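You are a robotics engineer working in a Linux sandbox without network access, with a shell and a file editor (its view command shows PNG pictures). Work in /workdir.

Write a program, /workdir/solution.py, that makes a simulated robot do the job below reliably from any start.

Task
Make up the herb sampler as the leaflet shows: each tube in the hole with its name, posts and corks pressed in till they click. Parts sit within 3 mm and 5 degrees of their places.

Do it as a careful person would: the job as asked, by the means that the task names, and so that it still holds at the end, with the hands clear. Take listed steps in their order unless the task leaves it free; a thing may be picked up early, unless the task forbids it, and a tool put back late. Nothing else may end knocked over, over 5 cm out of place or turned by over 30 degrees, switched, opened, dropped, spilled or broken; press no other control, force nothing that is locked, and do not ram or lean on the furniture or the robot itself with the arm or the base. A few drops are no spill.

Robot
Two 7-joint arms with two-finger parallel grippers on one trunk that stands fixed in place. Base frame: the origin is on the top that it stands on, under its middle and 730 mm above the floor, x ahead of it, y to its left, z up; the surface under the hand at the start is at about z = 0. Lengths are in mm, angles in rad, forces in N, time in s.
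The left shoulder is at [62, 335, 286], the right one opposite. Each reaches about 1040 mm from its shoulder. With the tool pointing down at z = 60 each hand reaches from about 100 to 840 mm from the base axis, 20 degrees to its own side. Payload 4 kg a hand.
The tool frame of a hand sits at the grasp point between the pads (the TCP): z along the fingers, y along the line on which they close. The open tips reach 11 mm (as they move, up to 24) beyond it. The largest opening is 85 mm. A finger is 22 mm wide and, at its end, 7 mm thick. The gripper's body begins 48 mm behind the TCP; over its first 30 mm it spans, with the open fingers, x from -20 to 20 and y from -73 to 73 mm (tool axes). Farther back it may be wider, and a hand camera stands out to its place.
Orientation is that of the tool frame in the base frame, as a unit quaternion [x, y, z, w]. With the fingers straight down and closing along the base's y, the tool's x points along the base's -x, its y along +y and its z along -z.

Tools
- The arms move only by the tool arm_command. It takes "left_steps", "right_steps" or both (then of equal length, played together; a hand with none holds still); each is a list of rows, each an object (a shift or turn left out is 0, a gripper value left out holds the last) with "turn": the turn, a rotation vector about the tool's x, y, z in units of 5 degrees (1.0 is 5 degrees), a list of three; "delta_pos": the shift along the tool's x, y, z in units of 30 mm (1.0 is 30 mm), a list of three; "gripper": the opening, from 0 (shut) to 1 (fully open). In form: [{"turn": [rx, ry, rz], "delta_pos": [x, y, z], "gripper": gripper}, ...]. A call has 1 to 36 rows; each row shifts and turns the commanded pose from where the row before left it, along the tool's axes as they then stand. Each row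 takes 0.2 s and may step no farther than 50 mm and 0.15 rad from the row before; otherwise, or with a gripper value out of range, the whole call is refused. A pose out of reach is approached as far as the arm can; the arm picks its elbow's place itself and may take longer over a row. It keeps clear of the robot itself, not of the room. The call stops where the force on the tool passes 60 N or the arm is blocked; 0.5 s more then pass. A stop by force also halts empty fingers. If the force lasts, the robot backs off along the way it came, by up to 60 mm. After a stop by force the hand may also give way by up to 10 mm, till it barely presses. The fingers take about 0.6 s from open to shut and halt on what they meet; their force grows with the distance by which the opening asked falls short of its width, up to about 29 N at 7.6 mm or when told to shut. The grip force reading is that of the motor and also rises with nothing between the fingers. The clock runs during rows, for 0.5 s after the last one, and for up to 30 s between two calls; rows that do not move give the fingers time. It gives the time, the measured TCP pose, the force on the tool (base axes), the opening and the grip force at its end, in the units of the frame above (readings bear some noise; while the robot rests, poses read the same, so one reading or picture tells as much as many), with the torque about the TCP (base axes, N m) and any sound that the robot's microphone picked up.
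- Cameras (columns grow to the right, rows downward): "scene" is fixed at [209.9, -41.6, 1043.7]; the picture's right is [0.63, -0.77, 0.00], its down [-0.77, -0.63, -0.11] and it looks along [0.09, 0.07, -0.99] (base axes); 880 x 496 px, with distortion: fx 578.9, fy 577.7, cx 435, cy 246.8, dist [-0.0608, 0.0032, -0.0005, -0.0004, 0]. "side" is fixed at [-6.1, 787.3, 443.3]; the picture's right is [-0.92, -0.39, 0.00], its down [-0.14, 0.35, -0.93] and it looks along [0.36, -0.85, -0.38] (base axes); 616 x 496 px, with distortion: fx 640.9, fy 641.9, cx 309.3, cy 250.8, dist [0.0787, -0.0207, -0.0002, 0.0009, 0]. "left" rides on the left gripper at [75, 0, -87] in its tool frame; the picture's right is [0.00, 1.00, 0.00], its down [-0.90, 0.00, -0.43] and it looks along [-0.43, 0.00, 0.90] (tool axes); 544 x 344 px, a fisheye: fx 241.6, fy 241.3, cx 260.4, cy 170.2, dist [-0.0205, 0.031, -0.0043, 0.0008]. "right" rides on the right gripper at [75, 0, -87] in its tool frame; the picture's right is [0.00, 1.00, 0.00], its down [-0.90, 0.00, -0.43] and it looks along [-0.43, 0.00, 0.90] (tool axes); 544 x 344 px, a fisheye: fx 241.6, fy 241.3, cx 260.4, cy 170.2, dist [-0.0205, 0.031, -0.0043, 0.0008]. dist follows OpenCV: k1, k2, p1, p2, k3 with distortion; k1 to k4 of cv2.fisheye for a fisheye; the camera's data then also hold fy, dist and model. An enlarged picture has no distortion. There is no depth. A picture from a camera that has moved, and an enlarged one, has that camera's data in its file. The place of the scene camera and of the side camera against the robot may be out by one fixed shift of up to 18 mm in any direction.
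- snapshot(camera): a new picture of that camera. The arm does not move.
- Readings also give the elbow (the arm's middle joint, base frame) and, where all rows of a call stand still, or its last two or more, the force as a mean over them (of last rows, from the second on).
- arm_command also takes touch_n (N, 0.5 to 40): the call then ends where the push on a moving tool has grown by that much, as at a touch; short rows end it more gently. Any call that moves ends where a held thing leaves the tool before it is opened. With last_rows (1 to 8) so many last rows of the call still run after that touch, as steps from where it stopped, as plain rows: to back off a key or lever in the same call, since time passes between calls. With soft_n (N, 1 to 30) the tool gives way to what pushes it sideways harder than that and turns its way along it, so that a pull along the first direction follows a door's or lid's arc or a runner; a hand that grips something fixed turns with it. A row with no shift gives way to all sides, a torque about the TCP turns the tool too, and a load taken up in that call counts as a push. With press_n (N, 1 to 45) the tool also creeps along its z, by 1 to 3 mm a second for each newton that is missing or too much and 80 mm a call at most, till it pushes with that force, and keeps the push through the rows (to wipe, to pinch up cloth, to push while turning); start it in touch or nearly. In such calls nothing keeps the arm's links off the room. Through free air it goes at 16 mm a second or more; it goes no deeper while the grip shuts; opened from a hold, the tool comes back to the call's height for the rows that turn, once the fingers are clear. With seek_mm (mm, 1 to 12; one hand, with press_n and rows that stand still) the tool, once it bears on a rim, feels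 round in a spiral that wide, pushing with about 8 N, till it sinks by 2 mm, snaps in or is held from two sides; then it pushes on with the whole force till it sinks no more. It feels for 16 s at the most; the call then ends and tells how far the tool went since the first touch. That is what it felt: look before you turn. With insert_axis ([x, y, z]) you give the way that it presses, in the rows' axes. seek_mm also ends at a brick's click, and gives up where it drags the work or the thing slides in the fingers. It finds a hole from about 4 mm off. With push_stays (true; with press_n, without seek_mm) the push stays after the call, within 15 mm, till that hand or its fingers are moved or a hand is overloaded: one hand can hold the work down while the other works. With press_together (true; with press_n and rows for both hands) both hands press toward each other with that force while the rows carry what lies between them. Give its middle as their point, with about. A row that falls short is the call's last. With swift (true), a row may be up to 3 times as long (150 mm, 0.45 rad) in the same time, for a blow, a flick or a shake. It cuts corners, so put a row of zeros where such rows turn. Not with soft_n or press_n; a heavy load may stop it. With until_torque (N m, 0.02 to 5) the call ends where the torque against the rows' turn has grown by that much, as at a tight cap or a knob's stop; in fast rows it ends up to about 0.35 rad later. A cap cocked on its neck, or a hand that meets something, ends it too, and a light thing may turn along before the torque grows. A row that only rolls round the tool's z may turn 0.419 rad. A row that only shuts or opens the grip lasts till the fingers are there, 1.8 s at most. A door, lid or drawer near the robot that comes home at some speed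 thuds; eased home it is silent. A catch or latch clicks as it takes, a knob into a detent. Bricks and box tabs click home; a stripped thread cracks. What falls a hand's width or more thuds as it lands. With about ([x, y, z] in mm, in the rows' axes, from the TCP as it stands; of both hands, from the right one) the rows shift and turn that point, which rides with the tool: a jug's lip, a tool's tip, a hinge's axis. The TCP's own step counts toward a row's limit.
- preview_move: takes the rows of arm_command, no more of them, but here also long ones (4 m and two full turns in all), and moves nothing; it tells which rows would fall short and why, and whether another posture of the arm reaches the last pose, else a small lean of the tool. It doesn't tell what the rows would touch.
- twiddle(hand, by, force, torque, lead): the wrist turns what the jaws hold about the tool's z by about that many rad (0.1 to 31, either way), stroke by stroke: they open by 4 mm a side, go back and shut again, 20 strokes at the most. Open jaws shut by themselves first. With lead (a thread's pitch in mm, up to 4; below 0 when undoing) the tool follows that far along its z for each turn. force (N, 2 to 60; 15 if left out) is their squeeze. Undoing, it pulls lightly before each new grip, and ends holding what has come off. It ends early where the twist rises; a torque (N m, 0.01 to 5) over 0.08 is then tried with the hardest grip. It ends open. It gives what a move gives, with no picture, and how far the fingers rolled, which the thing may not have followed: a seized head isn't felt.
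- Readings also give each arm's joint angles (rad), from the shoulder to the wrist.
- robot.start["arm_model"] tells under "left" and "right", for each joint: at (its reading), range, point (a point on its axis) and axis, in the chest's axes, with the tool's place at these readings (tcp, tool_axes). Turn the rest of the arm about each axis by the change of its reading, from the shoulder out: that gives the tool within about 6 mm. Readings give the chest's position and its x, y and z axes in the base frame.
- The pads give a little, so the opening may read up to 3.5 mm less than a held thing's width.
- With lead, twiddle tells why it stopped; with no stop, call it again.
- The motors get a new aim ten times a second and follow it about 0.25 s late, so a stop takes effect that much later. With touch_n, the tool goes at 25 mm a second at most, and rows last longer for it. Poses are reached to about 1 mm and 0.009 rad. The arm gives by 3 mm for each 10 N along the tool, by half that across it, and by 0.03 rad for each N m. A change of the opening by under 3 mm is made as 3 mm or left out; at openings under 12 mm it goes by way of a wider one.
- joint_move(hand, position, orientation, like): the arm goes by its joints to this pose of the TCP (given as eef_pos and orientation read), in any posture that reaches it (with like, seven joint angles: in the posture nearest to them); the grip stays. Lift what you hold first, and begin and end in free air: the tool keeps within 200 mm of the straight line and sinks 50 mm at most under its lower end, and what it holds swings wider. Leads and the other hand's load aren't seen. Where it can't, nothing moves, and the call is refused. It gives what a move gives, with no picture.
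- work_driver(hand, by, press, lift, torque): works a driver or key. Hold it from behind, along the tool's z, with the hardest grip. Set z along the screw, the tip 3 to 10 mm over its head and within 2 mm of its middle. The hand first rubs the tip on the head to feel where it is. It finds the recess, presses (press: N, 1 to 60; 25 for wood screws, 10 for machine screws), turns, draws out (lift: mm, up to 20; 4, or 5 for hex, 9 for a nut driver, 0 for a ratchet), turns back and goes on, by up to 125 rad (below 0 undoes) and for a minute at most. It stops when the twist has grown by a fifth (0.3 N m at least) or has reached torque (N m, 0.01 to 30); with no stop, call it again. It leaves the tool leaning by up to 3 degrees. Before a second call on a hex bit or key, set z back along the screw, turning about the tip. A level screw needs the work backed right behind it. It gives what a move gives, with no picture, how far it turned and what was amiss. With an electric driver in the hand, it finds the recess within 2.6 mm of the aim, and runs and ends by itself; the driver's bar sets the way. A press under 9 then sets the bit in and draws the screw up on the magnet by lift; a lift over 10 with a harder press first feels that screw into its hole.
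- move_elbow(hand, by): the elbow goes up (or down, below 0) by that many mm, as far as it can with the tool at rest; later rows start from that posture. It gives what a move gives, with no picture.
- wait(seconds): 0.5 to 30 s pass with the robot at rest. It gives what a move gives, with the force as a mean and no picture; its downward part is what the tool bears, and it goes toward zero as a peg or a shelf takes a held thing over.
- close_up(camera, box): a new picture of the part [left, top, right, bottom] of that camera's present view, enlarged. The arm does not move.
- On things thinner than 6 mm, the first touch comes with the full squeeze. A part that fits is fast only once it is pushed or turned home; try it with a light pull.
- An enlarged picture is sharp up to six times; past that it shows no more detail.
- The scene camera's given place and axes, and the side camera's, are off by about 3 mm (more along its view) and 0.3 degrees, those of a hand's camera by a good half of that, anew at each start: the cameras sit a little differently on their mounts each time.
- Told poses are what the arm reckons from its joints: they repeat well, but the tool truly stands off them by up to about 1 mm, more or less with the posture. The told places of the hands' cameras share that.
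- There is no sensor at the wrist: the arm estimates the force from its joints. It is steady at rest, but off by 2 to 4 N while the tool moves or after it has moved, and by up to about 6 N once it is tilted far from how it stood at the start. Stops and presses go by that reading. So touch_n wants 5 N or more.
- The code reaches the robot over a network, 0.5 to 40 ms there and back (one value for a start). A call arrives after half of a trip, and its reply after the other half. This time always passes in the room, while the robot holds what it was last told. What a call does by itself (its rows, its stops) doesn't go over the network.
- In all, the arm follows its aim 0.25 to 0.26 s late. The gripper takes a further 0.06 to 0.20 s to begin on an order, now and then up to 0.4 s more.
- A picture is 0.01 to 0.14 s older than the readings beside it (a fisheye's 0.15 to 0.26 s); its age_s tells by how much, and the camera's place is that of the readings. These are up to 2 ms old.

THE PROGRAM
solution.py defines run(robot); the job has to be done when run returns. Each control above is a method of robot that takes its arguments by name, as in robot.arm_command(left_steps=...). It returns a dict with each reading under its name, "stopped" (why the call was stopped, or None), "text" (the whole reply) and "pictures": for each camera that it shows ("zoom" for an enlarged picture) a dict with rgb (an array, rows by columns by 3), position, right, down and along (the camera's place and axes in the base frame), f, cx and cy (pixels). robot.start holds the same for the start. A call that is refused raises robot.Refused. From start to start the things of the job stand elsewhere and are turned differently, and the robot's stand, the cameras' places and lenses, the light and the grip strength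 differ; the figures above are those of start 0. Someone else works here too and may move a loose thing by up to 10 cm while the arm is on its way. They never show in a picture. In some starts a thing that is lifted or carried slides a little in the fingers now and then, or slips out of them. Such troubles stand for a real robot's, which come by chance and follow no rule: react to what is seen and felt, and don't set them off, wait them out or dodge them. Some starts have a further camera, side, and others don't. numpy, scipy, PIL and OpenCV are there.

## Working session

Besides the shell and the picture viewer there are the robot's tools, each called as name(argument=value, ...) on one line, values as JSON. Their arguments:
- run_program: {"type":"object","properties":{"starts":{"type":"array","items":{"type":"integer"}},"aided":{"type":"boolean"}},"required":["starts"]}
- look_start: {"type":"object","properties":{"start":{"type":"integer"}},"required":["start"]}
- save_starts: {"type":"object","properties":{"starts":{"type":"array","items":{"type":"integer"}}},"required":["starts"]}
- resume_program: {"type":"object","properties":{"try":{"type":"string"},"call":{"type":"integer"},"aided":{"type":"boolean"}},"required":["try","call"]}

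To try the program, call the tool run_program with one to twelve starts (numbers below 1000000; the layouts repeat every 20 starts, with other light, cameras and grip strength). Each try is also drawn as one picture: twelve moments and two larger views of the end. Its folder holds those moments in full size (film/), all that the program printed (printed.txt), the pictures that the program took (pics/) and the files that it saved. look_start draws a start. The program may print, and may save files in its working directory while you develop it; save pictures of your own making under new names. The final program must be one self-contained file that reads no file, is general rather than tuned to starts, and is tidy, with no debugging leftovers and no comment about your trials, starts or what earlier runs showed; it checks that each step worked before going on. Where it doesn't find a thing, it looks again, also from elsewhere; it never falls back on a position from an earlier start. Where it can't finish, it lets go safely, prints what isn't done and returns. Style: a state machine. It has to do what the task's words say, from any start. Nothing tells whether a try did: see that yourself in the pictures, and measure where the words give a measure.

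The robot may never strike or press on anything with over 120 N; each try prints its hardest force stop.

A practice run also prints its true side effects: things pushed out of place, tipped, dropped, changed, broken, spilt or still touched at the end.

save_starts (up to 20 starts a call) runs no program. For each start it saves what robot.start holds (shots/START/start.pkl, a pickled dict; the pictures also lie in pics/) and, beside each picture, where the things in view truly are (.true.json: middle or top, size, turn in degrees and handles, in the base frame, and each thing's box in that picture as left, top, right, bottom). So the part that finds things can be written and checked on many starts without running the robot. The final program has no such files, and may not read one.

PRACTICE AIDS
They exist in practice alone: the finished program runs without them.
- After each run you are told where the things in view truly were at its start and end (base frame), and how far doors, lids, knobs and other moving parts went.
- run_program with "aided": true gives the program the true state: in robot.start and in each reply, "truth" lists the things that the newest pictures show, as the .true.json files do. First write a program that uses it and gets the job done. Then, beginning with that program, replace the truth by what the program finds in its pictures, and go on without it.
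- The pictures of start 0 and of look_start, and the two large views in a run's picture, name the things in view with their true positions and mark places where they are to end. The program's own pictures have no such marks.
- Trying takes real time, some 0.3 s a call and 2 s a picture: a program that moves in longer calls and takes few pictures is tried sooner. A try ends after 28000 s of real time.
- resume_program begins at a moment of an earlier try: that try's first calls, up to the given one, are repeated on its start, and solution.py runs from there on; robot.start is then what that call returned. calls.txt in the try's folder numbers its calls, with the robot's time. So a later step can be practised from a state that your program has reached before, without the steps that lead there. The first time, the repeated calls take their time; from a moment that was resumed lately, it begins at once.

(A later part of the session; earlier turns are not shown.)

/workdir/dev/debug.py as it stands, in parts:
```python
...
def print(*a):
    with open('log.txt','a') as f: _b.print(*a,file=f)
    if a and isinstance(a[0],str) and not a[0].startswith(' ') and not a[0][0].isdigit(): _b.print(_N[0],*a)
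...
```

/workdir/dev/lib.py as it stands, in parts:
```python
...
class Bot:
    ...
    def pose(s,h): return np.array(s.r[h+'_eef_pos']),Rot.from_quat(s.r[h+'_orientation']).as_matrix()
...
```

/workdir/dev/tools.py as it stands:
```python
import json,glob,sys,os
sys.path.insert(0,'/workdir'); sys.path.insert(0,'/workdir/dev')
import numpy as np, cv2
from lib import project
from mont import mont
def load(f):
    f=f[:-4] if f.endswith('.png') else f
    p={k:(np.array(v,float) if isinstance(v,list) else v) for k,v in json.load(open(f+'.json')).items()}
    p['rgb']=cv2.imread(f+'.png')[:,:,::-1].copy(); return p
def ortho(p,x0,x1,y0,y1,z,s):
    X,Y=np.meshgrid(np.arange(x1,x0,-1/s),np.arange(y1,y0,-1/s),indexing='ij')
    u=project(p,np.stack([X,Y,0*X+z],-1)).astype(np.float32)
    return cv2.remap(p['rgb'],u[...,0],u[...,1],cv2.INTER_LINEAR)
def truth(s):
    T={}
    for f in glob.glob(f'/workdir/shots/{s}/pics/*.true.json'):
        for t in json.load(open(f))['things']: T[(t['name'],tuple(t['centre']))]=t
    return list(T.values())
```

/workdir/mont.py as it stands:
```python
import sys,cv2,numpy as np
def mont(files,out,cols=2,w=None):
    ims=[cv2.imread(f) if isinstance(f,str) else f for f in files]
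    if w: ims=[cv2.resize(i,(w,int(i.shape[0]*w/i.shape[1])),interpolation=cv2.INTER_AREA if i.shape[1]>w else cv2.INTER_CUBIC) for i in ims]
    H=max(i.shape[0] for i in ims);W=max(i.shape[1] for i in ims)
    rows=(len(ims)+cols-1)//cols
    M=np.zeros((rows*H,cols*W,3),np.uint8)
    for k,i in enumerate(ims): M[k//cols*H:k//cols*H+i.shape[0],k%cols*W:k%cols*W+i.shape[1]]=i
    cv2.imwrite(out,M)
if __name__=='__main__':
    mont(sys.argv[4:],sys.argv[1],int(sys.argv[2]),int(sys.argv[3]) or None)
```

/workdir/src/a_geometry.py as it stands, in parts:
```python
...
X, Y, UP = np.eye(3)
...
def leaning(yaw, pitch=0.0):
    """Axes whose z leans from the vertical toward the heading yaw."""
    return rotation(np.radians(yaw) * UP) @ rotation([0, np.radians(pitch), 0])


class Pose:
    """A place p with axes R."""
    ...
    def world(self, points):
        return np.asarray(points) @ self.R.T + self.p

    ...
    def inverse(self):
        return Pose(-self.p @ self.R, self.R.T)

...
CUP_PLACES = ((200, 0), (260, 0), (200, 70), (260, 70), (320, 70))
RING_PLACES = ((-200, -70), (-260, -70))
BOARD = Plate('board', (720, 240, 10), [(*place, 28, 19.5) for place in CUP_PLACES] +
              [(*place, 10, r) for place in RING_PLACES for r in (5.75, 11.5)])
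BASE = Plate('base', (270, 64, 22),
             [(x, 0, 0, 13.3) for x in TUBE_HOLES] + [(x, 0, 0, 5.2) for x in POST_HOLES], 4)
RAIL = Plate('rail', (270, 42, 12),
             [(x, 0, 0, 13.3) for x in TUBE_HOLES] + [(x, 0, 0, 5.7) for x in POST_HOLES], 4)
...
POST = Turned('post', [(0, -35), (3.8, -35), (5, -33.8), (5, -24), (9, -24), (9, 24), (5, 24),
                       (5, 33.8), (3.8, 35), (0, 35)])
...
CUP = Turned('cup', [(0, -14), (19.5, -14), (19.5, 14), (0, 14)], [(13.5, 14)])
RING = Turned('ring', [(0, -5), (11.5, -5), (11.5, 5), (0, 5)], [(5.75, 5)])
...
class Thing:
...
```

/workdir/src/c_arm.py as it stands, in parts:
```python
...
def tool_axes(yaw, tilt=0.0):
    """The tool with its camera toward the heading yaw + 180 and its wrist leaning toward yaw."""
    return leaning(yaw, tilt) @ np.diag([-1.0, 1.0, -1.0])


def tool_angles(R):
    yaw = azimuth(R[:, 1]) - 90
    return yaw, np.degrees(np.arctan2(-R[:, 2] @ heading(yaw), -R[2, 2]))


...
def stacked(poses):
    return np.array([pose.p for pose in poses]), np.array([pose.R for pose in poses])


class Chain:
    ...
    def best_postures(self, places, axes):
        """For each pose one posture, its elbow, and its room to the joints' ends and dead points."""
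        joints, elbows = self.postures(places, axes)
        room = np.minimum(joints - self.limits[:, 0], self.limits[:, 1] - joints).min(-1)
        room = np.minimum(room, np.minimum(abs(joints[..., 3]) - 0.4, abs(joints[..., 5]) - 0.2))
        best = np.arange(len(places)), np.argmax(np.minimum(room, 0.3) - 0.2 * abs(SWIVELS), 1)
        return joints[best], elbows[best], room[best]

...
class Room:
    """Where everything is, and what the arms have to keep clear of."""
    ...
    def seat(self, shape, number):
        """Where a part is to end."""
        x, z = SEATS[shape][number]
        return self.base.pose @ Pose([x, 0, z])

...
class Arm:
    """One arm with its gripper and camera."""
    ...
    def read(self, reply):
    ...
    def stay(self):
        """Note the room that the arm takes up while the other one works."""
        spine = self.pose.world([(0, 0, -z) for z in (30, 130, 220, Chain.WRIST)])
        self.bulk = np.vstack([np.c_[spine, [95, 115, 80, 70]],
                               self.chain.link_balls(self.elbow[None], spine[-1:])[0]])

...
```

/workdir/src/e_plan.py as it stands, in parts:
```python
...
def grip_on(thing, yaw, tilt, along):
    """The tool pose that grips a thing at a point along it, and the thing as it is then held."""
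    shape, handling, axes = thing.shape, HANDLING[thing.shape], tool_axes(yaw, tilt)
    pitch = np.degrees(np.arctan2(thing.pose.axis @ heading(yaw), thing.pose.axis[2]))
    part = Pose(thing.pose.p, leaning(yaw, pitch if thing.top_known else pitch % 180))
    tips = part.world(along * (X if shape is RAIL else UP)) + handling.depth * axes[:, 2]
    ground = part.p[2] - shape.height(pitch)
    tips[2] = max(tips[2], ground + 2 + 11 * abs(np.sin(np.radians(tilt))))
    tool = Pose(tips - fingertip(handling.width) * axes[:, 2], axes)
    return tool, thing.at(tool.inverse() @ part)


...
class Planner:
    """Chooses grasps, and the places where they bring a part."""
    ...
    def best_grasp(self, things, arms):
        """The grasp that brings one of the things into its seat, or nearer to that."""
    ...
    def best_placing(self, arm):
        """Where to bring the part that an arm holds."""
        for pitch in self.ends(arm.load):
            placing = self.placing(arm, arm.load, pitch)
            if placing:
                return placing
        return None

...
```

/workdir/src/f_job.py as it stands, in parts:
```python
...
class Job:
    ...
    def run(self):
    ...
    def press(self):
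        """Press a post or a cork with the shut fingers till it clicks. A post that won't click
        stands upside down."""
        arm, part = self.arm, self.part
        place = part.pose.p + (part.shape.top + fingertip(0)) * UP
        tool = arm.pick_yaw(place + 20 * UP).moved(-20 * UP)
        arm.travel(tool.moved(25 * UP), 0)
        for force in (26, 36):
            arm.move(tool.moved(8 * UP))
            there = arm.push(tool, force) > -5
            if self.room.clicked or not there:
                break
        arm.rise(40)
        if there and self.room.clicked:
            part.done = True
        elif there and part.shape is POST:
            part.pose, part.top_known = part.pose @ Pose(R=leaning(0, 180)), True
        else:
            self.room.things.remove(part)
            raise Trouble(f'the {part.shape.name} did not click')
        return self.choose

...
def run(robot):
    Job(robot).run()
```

```bash
cd /workdir; cat dev/debug.py dev/dv.py dev/build.sh dev/vv.sh dev/last.sh; ls runs | tail; ls runs/021_start41; head -c 6000 runs/021_start41/log.txt
```

```text
# ======== development only
import time as _time, traceback as _tb, pickle as _pk
import builtins as _b
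def print(*a):
    with open('log.txt','a') as f: _b.print(*a,file=f)
    if a and isinstance(a[0],str) and not a[0].startswith(' ') and not a[0][0].isdigit(): _b.print(_N[0],*a)
np.set_printoptions(precision=2,suppress=True,linewidth=200)
def _d(t):
    if t is None: return 'None'
    a=t.pose.axis; return '%s %s tilt %.1f az %.0f sc %.2f'%(t.shape.name,t.pose.p.round(1),np.degrees(np.arccos(np.clip(a[2],-1,1))),azimuth(a if isinstance(t.shape,Turned) else t.pose.R[:,0]),t.score)
def _p(p): return '%s (%.0f,%.0f)'%(p.p.round(1),*tool_angles(p.R))
_N=[0]; _T=[0.]; _K=[0]
class _Spy:
    def __init__(s,r): s._r=r; s.start=r.start; s.Refused=r.Refused
    def __getattr__(s,n):
        f=getattr(s._r,n)
        def g(**k):
            _N[0]+=1
            try: r=f(**k)
            except s._r.Refused as e: print('      refused',n,str(e)[:150]); raise
            _T[0]=r.get('t',_T[0])
            if n in('joint_move','move_elbow'): print('      ',n)
            if r.get('stopped') and 'as much as was asked' not in r['stopped']: print('      STOP',r['stopped'][:200])
            for l in r.get('text','').splitlines():
                if n not in('preview_move','snapshot','close_up') and not l.startswith(('t:','stopped','left_','right_','chest','left joints','right joints')): print('      ',l[:90])
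            if 'touch_n' in k: print('       F',r['left_ft_force' if 'left_steps' in k else 'right_ft_force'])
            return r
        return g
def _shot(view,things,tag):
    im=np.ascontiguousarray(view.rgb[:,:,::-1]).copy()
    for t in things:
        P,T,w=t.outline(view.pose.p,max(1.5,t.shape.size/30)); ok=view.shows(P)
        for u in view.project(P[ok]): cv2.circle(im,(int(u[0]*16),int(u[1]*16)),14,(255,0,0),-1,cv2.LINE_AA,4)
    _K[0]+=1; cv2.putText(im,'%d %s %s'%(_N[0],tag,' '.join('%.2f'%t.score for t in things[:3])),(4,18),0,.6,(0,255,0),2)
    cv2.imwrite('v%03d_%s.jpg'%(_K[0],tag),im)
def _wrap(cls,name,after=None,before=None):
    f=getattr(cls,name)
    def g(self,*a,**k):
        if before: before(self,*a,**k)
        r=f(self,*a,**k)
        if after: after(self,r,*a,**k)
        return r
    g.__name__=name; setattr(cls,name,g)
for _n in 'set_up survey calibrate choose search approach grasp carry set_down insert press inspect recover finish'.split():
    if hasattr(Job,_n): _wrap(Job,_n,before=lambda s,n=_n:print('%d t%.0f c%.0f %s'%(_N[0],_T[0],_time.process_time(),n.upper())))
_V=[None]
_wrap(Arm,'look',after=lambda s,r,*a,**k:_V.__setitem__(0,r))
_wrap(Job,'take_stock',after=lambda s,r,v,*a:([print('   ',_d(t),'' if t.hues is None else t.hues.round()) for t in s.room.things if t.shape in SEATS and t.seat is None],_shot(v,[t for t in s.room.things],'stock')))
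_wrap(Job,'calibrate',after=lambda s,r:print('    fix',s.scene_fix.p,[a.mount_error.p for a in s.room.arms],_d(s.room.base),_d(s.room.board)))
_wrap(Planner,'best_grasp',after=lambda s,r,*a:print('    plan',r and '%.1f %s %s open %.0f %s herb %s'%(r.cost,r.arm.name,_p(r.tool),r.opening,_d(r.thing),r.thing.herb)))
_wrap(Planner,'best_placing',after=lambda s,r,a:print('    placing',r and '%.1f seat %s %s'%(r.cost,r.seat,_p(r.target@a.load.pose.inverse()))))
_wrap(Job,'recognise',after=lambda s,r,v,t:(print('    seen',_d(r),'moved',(r.pose.p-t.pose.p).round(1),'' if r.hues is None else r.hues.round()),_shot(v,[r],'seen')))
_L=[None]
_wrap(Job,'measure_load',before=lambda s:_L.__setitem__(0,s.arm.load),after=lambda s,r:(print('    load w%.1f'%s.arm.opening,(s.arm.load.pose.p-_L[0].pose.p).round(2),np.degrees(rotation_vector(s.arm.load.pose.R@_L[0].pose.R.T)).round(1),'sc %.2f'%s.arm.load.score,'KEPT' if s.arm.load is _L[0] else ''),_shot(_V[0],[s.held()],'load')))
_rs=rack_seen
def rack_seen(view,room,reach,others=(),change=Pose()):
    r=_rs(view,room,reach,others,change)
    if others: print('    rack',(r.pose.p-room.base.pose.p).round(2),'%.2f deg sc %.2f'%(r.pose.apart(room.base.pose)[1],r.score)); _shot(view,[r],'rack')
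    return r
_fit=fit; _F=[None]
def fit(*a,**k): _F[0]=_fit(*a,**k); return _F[0]
_wrap(Job,'tube_mouth',after=lambda s,r,n:(print('    mouth',(r-s.room.seat(TUBE,n).world(TUBE.top*UP)).round(2),'sc %.2f'%_F[0].score),_shot(_V[0],[_F[0]],'mouth')))
_B=[None]
_wrap(Arm,'feel',before=lambda s,g,*a:_B.__setitem__(0,s.pose.p-g.p),after=lambda s,r,g,f,st:print('    feel %dN from %s to %s %s'%(f,_B[0].round(2),(s.pose.p-g.p).round(2),'TOUCH' if r else '')))
_wrap(Job,'check_seat',before=lambda s,*a:_F.__setitem__(0,None),after=lambda s,r,sh,n:_F[0] and (print('    seat',n,_d(_F[0]),(_F[0].pose.p-s.room.seat(sh,n).p).round(1)),_shot(_V[0],[_F[0]],'seat')))
def run(robot):
    try: Job(_Spy(robot)).run()
    except Exception: print(_tb.format_exc())
    print('END calls',_N[0],'t',_T[0])
import sys,glob,time,json,os,pickle
sys.path.insert(0,'/workdir'); sys.path.insert(0,'/workdir/dev')
from tools import load,truth,mont
for f in sorted(glob.glob('/workdir/src/[a-z]_*.py')): exec(compile(open(f).read(),f,'exec'))
np.set_printoptions(precision=2,suppress=True,linewidth=200)
def overlay(view,things,s=1,crop=None,step=1.5,blockers=NO_BALLS,col=(255,0,0),im=None):
    if im is None: im=cv2.resize(view.rgb[:,:,::-1],None,fx=s,fy=s,interpolation=cv2.INTER_CUBIC)
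    for t in things:
        P,T,w=t.outline(view.pose.p,step); ok=view.shows(P,blockers)
        for u,ww in zip((view.project(P[ok])+.5)*s-.5,w[ok]): cv2.circle(im,(int(u[0]*16),int(u[1]*16)),12,col if ww>.6 else (0,160,0),-1,cv2.LINE_AA,4)
    if crop:
        u=view.project(things[0].pose.p)*s; r=crop/view.pixel(things[0].pose.p)*s
        im=cv2.getRectSubPix(im,(int(2*r),int(2*r)),(float(u[0]),float(u[1])))
    return im
def desc(t):
    a=t.pose.axis; return '%s %s tilt %.1f az %.1f sc %.2f'%(t.shape.name,t.pose.p,np.degrees(np.arccos(np.clip(a[2],-1,1))),azimuth(a if isinstance(t.shape,Turned) else t.pose.R[:,0]),t.score)
def from_truth(t):
    n=t['name']; c=np.array(t['centre'],float); yaw=t['yaw']
    if 'board' in n: return Thing(BOARD,Pose([*c[:2],5],leaning(90)))
    if 'base' in n: return Thing(BASE,Pose(c,leaning(yaw)))
    if 'rail' in n: return Thing(RAIL,Pose(c,leaning(yaw)))
    if 'leaflet' in n: return Thing(LEAFLET,Pose(c-26*heading(yaw+90),leaning(yaw+90,-62)@leaning(90)))
    if 'tube' in n: return Thing(TUBE,Pose([*c[:2],67.5]))
    if 'post' in n: return Thing(POST,Pose(c,leaning(yaw+90,90)))
    if 'cork' in n: return Thing(CORK,Pose(c,leaning(yaw-90,t['tilt'])))
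def data(d):
    D=pickle.load(open(f'/workdir/runs/{d}/data.pkl','rb')); D['things']=[from_truth(t) for t in D['truth']]; return D
def hview(l,err=Pose()):
    T=Pose(*l['tool']); b=carried(hand_balls(l['opening']),*stacked([T]))[0]
    return View(l['picture'],T@err@T.inverse(),b[norm(b[:,:3]-l['picture']['position'])>45])
I3=np.eye(3)
def calib(D,hand,n=3):
    base=[t for t in D['things'] if t.shape is BASE][0]; T=[];S=[]
    for l in [l for l in D['looks'] if l['tag']=='cal' and l['hand']==hand][:n]:
        v=hview(l); t=fit([v],base,freedoms(4*I3,.3*I3),8); T.append(Pose(*l['tool'])); S.append(t.pose)
    return mount_error(T,S)
def resid(v,t,reach=1.0,step=.7):
    P,T,w=t.outline(v.pose.p,step); ok=v.shows(P); P,T,w=P[ok],T[ok],w[ok]; px=v.pixel(t.pose.p)
    n,o,s=v.edges_near(P,T,reach/px); k=np.argmax(s*np.exp(-(o*px/reach)**2),1); i=np.arange(len(P))
    J=np.stack([((v.project(P+.01*a)-v.project(P))*n).sum(1)*100 for a in t.pose.R.T],1)
    return t.pose.local(P),J,o[i,k],s[i,k]
class FakeRobot:
    def __init__(s,D): s.D=D; s.start={}
    def snapshot(s,camera): return {'pictures':{'scene':s.D['scene']}}
    def close_up(s,camera,box):
        H,W=s.D['scene']['rgb'].shape[:2]
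        k=(int((box[0]+box[2])/2//(W/4)),int((box[1]+box[3])/2//(H/4)))
        return {'pictures':{'zoom':s.D['tiles'].get(k) or next(iter(s.D['tiles'].values()))}}
def sdata(d):
    D=pickle.load(open(f'/workdir/runs/{d}/data.pkl','rb')); names=[t['name'] for t in D['truth']]
    D['truth']+= [t for t in D['truth0'] if t['name'] not in names]
    D['things']=[from_truth(t) for t in D['truth']]; return D
RUNS=sorted(os.path.basename(p) for p in glob.glob('/workdir/runs/017_*'))
#!/bin/bash
cd /workdir; if [ "$1" = final ]; then cat src/[a-z]_*.py > solution.py; else cat src/[a-z]_*.py dev/debug.py > solution.py; fi; python3 -m py_compile solution.py && (python3 -m pyflakes solution.py 2>/dev/null; wc -l solution.py)
#!/bin/bash
# montage of the overlay pictures of a run: vv.sh RUN GLOB [cols] [width]
cd /workdir/runs/$1; python3 /workdir/mont.py /workdir/pics/a.png ${3:-4} ${4:-420} $(ls v*.jpg | grep -E "$2" | head -${P:-16})
#!/bin/bash
# show the newest try: printed text and a montage of its pictures
cd /workdir; D=$(ls -d runs/* | tail -1); echo $D; date; cut -c1-${W:-400} $D/printed.txt | tail -${N:-45}; cd $D/pics; python3 /workdir/mont.py /workdir/pics/a.png ${C:-4} ${S:-440} $(ls *.png | grep -v ^000 | tail -${P:-12})
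017_start28
017_start29
017_start30
017_start33
017_start35
017_start38
018_start41
019_start41
020_start41
021_start41
calls.txt
film
film.png
log.txt
pics
printed.txt
solution.py
v001_stock.jpg
v002_seen.jpg
v003_load.jpg
v004_rack.jpg
v005_seen.jpg
v006_load.jpg
v007_rack.jpg
v008_stock.jpg
v009_stock.jpg
v010_stock.jpg
v011_stock.jpg
v012_stock.jpg
v013_stock.jpg
v014_stock.jpg
v015_stock.jpg
v016_stock.jpg
v017_stock.jpg
v018_stock.jpg
v019_stock.jpg
v020_stock.jpg
v021_stock.jpg
v022_stock.jpg
v023_stock.jpg
v024_stock.jpg
v025_stock.jpg
v026_stock.jpg
v027_stock.jpg
v028_stock.jpg
v029_stock.jpg
v030_stock.jpg
v031_stock.jpg
v032_stock.jpg
v033_stock.jpg
v034_stock.jpg
v035_stock.jpg
v036_stock.jpg
0 t0 c0 SET_UP
       move_elbow
    rail [387.9 -14.2  16. ] tilt 0.0 az -90 sc 0.92 
    tube [259.8 306.7  67.5] tilt 0.0 az 0 sc 0.63 [ 71.   0.  52. 141.  19.]
    tube [328.8 186.3  67.5] tilt 0.0 az 0 sc 0.63 [  9.  61. 114. 157.  81.]
    tube [329.2 246.3  67.5] tilt 0.0 az 0 sc 0.61 [123.  53.   1.  89.  33.]
    tube [259.3 246.7  67.5] tilt 0.0 az 0 sc 0.56 [158. 131.  79.  11. 111.]
    tube [262.6 190.6  67.5] tilt 0.0 az 0 sc 0.53 [ 87.  16.  36. 125.   4.]
    post [ 311.5 -300.4   19. ] tilt 90.0 az -155 sc 0.78 
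    cork [ 357.9 -332.2   23. ] tilt 0.0 az 0 sc 0.77 
    cork [ 366.3 -241.1   23. ] tilt 0.0 az 0 sc 0.75 
    cork [ 316.6 -213.8   23. ] tilt 0.0 az 0 sc 0.74 
    cork [ 429.2 -290.5   23. ] tilt 0.0 az 0 sc 0.71 
    post [ 434.6 -155.8   19. ] tilt 90.0 az -164 sc 0.65 
    cork [ 457.1 -349.5   13. ] tilt 0.0 az 0 sc 0.59 
22 t9 c13 CALIBRATE
       move_elbow
    fix [ 4.61  3.65 -6.31] [array([ 0.58,  1.22, -1.4 ]), array([2.37, 0.42, 0.02])] base [271.1 -10.2  21. ] tilt 0.0 az -90 sc 0.94 board [332.2 -10.2   5. ] tilt 0.0 az 90 sc 0.72
60 t61 c14 CHOOSE
    plan 4.0 left [ 433.4 -153.8   37.9] (-164,38) open 32 post [ 439.2 -152.2   19. ] tilt 90.0 az -164 sc 0.65 herb None
60 t61 c15 APPROACH
    seen post [ 437.5 -151.3   18.5] tilt 90.0 az -164 sc 0.76 moved [-1.7  0.9 -0.5] 
    plan 3.9 left [ 431.7 -153.    37.4] (-164,38) open 32 post [ 437.5 -151.3   18.5] tilt 90.0 az -164 sc 0.65 herb None
69 t77 c15 GRASP
       F [-2.0, 1.0, 0.0]
    feel 10N from [-18.94  -4.93  24.85] to [ 0.06 -0.63 -0.75] 
75 t83 c15 CARRY
    placing 2.5 seat 1 [ 288.6 -123.5   62. ] (-165,-52)
    load w17.8 [ 0.66 -0.01 -0.73] [ 0.5 -0.3 -0.6] sc 0.63 
80 t89 c15 INSERT
    rack [-0.47  0.74  0.  ] 0.08 deg sc 0.83
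       heard: snap
       F [1.4, 0.2, -0.7]
    feel 20N from [-0.05  0.11 26.18] to [ 0.25 -0.49 11.88] TOUCH
88 t99 c15 CHOOSE
    plan 6.0 right [ 330.5 -289.9   37.9] (25,38) open 32 post [ 316.1 -296.8   19. ] tilt 90.0 az -155 sc 0.78 herb None
88 t99 c16 APPROACH
    seen post [ 314.5 -297.    18.3] tilt 90.0 az -154 sc 0.74 moved [-1.6 -0.2 -0.7] 
    plan 5.9 right [ 328.9 -290.1   37.2] (26,38) open 32 post [ 314.5 -297.    18.3] tilt 90.0 az -154 sc 0.78 herb None
96 t111 c16 GRASP
       move_elbow
       F [-0.4, -1.8, 2.0]
    feel 10N from [17.79  9.19 25.21] to [ 1.39 -0.01 -0.19] 
103 t119 c16 CARRY
    placing 2.0 seat 0 [287.   99.2  73.3] (-210,-52)
    load w17.8 [-0.82  0.43 -1.64] [-0.2  0.3  0.2] sc 0.65 
108 t127 c16 INSERT
    rack [-0.38 -1.43  0.  ] 0.12 deg sc 0.79
       F [1.8, -0.2, 1.5]
    feel 20N from [ 0.11 -0.15 25.86] to [ 0.51  0.25 11.76] TOUCH
116 t137 c16 CHOOSE
116 t137 c16 PRESS
       F [0.3, -0.8, 2.6]
    feel 26N from [-0.31 -0.09 22.51] to [ 0.09  0.71 15.61] TOUCH
       F [-0.9, -0.4, 1.3]
    feel 36N from [-0.11 -0.99 27.11] to [ 0.99  3.81 20.11] TOUCH
124 t152 c16 CHOOSE
    plan None
    plan None
choose: there is no way to grasp a post
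124 t152 c18 RECOVER
125 t155 c18 SURVEY
    rail [392.6 -10.5  16. ] tilt 0.0 az -90 sc 0.92 
    tube [333.5 190.   67.5] tilt 0.0 az 0 sc 0.64 [ 10.  61. 113. 158.  81.]
    tube [264.4 310.4  67.5] tilt 0.0 az 0 sc 0.64 [ 72.   1.  51. 141.  19.]
    tube [333.9 250.   67.5] tilt 0.0 az 0 sc 0.60 [122.  51.   1.  90.  31.]
    tube [264.  250.4  67.5] tilt 0.0 az 0 sc 0.55 [157. 133.  81.   9. 113.]
    tube [267.3 194.3  67.5] tilt 0.0 az 0 sc 0.54 [ 86.  16.  36. 126.   4.]
    cork [ 362.5 -328.5   23. ] tilt 0.0 az 0 sc 0.78 
    cork [ 371.  -237.3   23. ] tilt 0.0 az 0 sc 0.75 
    cork [ 321.2 -210.1   23. ] tilt 0.0 az 0 sc 0.74 
    cork [ 433.8 -286.7   23. ] tilt 0.0 az 0 sc 0.71 
    cork [ 461.7 -345.8   13. ] tilt 0.0 az 0 sc 0.60 
143 t159 c29 CALIBRATE
    fix [ 4.61  3.65 -6.31] [array([ 0.58,  1.22, -1.4 ]), array([2.37, 0.42, 0.02])] base [273.   -9.5  21. ] tilt 0.0 az -91 sc 0.94 board [332.2 -10.2   5. ] tilt 0.0 az 90 sc 0.72
143 t159 c29 CHOOSE
    plan None
    plan None
choose: there is no way to grasp a post
143 t159 c31 RECOVER
143 t159 c31 SURVEY
    rail [392.6 -10.5  16. ] tilt 0.0 az -90 sc 0.92 
    tube [264.4 310.4  67.5] tilt 0.0 az 0 sc 0.63 [ 71.   0.  52. 141.  19.]
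    tube [333.5 190.   67.5] tilt 0.0 az 0 sc 0.62 [ 10.  61. 113. 158.  81.]
    tube [333.9 250.   67.5] tilt 0.0 az 0 sc 0.60 [122.  51.   1.  90.  31.]
    tube [264.  250.4  67.5] tilt 0.0 az 0 sc 0.55 [156. 134.  82.   8. 114.]
    tube [267.3 194.3  67.5] tilt 0.0 az 0 sc 0.53 [ 87.  16.  36. 125.   4.]
    cork [ 362.5 -328.5   23. ] tilt 0.0 az 0 sc 0.78 
    cork [ 371.  -237.3   23. ] tilt 0.0 az 0 sc 0.75 
    cork [ 321.2 -210.1   23. ] tilt 0.0 az 0 sc 0.75 
    cork [ 433.8 -286.7   23. ] tilt 0.0 az 0 sc 0.71 
    cork [ 461.8 -345.9   13. ] tilt 0.0 az 0 sc 0.61 
158 t159 c42 CALIBRATE
    fix [ 4.61  3.65 -6.31] [array([ 0.58,  1.22, -1.4 ]), array([2.37, 0.42, 0.02])] base [273.   -9.5  21. ] tilt 0.0 az -91 sc 0.94 board [332.2 -10.2   5. ] tilt 0.0 az 90 sc 0.72
158 t159 c42 CHOOSE
    plan None
    plan None
choose: there is no way to grasp a post
158 t159 c44 RECOVER
158 t159 c44 SURVEY
    rail [392.6 -10.5  16. ] tilt 0.0 az -90 sc 0.92 
    tube [264.4 310.4  67.5] tilt 0.0 az 0 sc 0.63 [ 71.   0.  52. 141.  19.]
    tube [333.5 190.   67.5] tilt 0.0 az 0 sc 0.63 [  9.  61. 113. 157.  81.]
    tube [333.9 250.   67.5] tilt 0.0 az 0 sc 0.60 [122.  51.   1.  90.  31.]
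    tube [264.  250.4  67.5] tilt 0.0 az 0 sc 0.55 [152. 137.  85.   4. 118.]
    tube [267.3 194.3  67.5] tilt 0.0 az 0 sc 0.54 [ 87.  16.  36. 125.   4.]
    cork [ 362.5 -328.5   23. ] tilt 0.0 az 0 sc 0.78 
    cork [ 371.  -237.4   23. ] tilt 0.0 az 0 sc 0.76 
    cork [ 321.2 -210.1   23. ] tilt 0.0 az 0 sc 0.74 
    cork [ 433.8 -286.8   23. ] tilt 0.0 az 0 sc 0.72 
    cork [ 461.7 -345.7   13. ] tilt 0.0 az 0 sc 0.61 
173 t159 c55 CALIBRATE
    fix [ 4.61  3.65 -6.31] [array([ 0.58,  1.22, -1.4 ]), array([2.37, 0.42, 0.02])] base [273.   -9.5  21. ] tilt 0.0 az -
```

```bash
cd /workdir; cat > dev/t11.py <<'E'
exec(open('/workdir/dev/dv.py').read())
def mkroom(start=1,run='017_start28'):
    S=pickle.load(open(f'/workdir/shots/{start}/start.pkl','rb'))
    class R: start=S
    room=Room(); room.arms=[Arm(R,n,room) for n in('left','right')]
    for a in room.arms:
        a.pose=Pose(a.rest,tool_axes(0)); j,e,_=a.chain.best_postures(*stacked([a.pose])); a.joints,a.elbow=j[0],e[0]; a.stay()
    return room
def furnish(room,bx,by):
    room.board=Thing(BOARD,Pose([bx,by,5],leaning(90))); room.base=Thing(BASE,Pose([bx-60,by,21],leaning(-90)))
    room.things=[room.base]+[Thing(shape,room.board.pose@Pose([*p,BOARD.top+shape.top])) for shape,ps in((CUP,CUP_PLACES),(RING,RING_PLACES)) for p in ps]
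    room.things.append(Thing(RAIL,Pose([bx+60,by,16],leaning(-90))))
if __name__=='__main__':
  for bx,by in((330,-10),(280,90),(280,-60)):
    for seat in(0,1):
        room=mkroom(); furnish(room,bx,by); P=Planner(room)
        t=Thing(POST,room.seat(POST,seat)@Pose(R=leaning(0,180)),seat=seat); room.things.append(t)
        g=P.best_grasp([t],room.arms)
        print(bx,by,seat,g and (g.cost,g.arm.name,g.tool.p,tool_angles(g.tool.R)))
        if g:
            g.arm.load=g.load; room.things.remove(t); p=P.best_placing(g.arm); T=p.target@g.load.pose.inverse(); print('   ',p.cost,T.p,tool_angles(T.R))
E
python3 dev/t11.py
python3 - <<'E'
import re
p='/workdir/src/e_plan.py'; s=open(p).read()
s=s.replace("""    tips = part.world(along * (X if shape is RAIL else UP)) + handling.depth * axes[:, 2]
""","""    depth = 0.5 if shape is POST and abs(pitch) > 135 else handling.depth   # to lay it down flat
    tips = part.world(along * (X if shape is RAIL else UP)) + depth * axes[:, 2]
""")
open(p,'w').write(s)
E
python3 dev/t11.py
```

```text
330 -10 0 None
330 -10 1 None
280 90 0 None
280 90 1 None
280 -60 0 None
280 -60 1 None
330 -10 0 (np.float64(17.096285864695698), 'left', array([274.34,  91.8 ,  66.77]), (np.float64(-75.00000000000003), np.float64(45.0)))
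    2.0340766096388982 [ 330.   -319.23   35.77] (np.float64(-90.00000000000001), np.float64(-44.99999999999999))
330 -10 1 (np.float64(16.8782107731714), 'right', array([ 273.78, -113.9 ,   68.69]), (np.float64(75.00000000000003), np.float64(38.0)))
    2.107217324418827 [ 276.34 -320.99   33.6 ] (np.float64(-240.00000000000003), np.float64(-52.0))
280 90 0 (np.float64(17.39527755113148), 'right', array([234.52, 199.62,  66.77]), (np.float64(-30.00000000000003), np.float64(45.0)))
    1.937899260234856 [ 285.38 -339.33   25.77] (np.float64(-240.00000000000003), np.float64(-45.0))
280 90 1 (np.float64(17.117085137868877), 'left', array([236.2 , -23.66,  66.77]), (np.float64(-165.0), np.float64(-45.0)))
    1.0619333967061089 [ 274.62 -220.67   35.77] (np.float64(-240.00000000000003), np.float64(45.00000000000001))
280 -60 0 (np.float64(17.337323216616138), 'right', array([236.2 ,  53.66,  66.77]), (np.float64(-195.0), np.float64(-44.99999999999999)))
    1.283899037770457 [ 225.38 -369.33   35.77] (np.float64(-59.999999999999986), np.float64(45.0))
280 -60 1 (np.float64(17.040684270482714), 'right', array([ 227.3 , -165.36,   68.69]), (np.float64(59.99999999999997), np.float64(38.0)))
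    2.126247755372041 [ 226.34 -370.99   33.6 ] (np.float64(-240.00000000000003), np.float64(-52.0))
```

```bash
cd /workdir; python3 - <<'E'
p='/workdir/src/f_job.py'; s=open(p).read()
s=s.replace("for force in (26, 36):","for force in (24,) if part.shape is POST else (26, 36):")
open(p,'w').write(s)
p='/workdir/dev/debug.py'; s=open(p).read()
s=s.replace("def run(robot):","MOST_TROUBLES=7\ndef run(robot):")
open(p,'w').write(s)
E
dev/build.sh
```

```text
1774 solution.py
```

run_program(starts=[41])

```text
start 41: the program ran to its end; ended at 650 s after 557 calls; force stops 0; side effects: none; picture: runs/022_start41/film.png
truly, at the start (base frame, mm): rack rail middle [390.0, -10.0, 16.0], turned -90.0 degrees; mint tube middle [330.0, 190.0, 68.0], turned -120.0 degrees; camomile tube middle [260.0, 310.0, 68.0], turned -105.0 degrees; hibiscus tube middle [330.0, 250.0, 68.0], turned -90.0 degrees; lavender tube middle [260.0, 250.0, 68.0], turned -75.0 degrees; marigold tube middle [260.0, 190.0, 68.0], turned -60.0 degrees; rack post middle [438.0, -151.0, 19.0], turned 106.0 degrees; rack post middle [315.0, -296.0, 19.0], turned 116.0 degrees; cork stopper middle [370.0, -237.0, 23.0], turned 92.0 degrees; cork stopper middle [362.0, -328.0, 23.0], turned -114.0 degrees; cork stopper middle [433.0, -286.0, 23.0], turned 21.0 degrees; cork stopper middle [320.0, -210.0, 23.0], turned -90.0 degrees; cork stopper middle [461.0, -345.0, 13.0], turned 89.0 degrees; sampler board middle [330.0, -10.0, 19.0], turned -90.0 degrees; rack base middle [270.0, -10.0, 21.0], turned -90.0 degrees; herb sampler leaflet middle [615.0, 34.0, 133.0], turned -92.0 degrees
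truly, at the end (base frame, mm): rack rail middle [271.0, -10.0, 86.0], turned -90.0 degrees; mint tube middle [270.0, 73.0, 78.0], turned -135.0 degrees; camomile tube middle [271.0, 32.0, 78.0], turned 120.0 degrees; hibiscus tube middle [271.0, -10.0, 78.0], turned -135.0 degrees; lavender tube middle [271.0, -52.0, 78.0], turned -87.0 degrees; marigold tube middle [271.0, -94.0, 78.0], turned -90.0 degrees; rack post middle [271.0, -128.0, 56.0], turned 26.0 degrees; rack post middle [270.0, 108.0, 56.0], turned -86.0 degrees; cork stopper middle [271.0, 32.0, 136.0], turned 152.0 degrees; cork stopper middle [271.0, -94.0, 136.0], turned -23.0 degrees; cork stopper middle [270.0, 73.0, 136.0], turned 127.0 degrees; cork stopper middle [271.0, -10.0, 136.0], turned -73.0 degrees; cork stopper middle [271.0, -52.0, 136.0], turned 167.0 degrees
186 carry: a rail slipped out of the fingers
187 recover: the left arm stopped: stopped in row 2 (left hand): the held thing left the tool; the commanded pose is now the measured one
557 END calls 557 t 649.5
```

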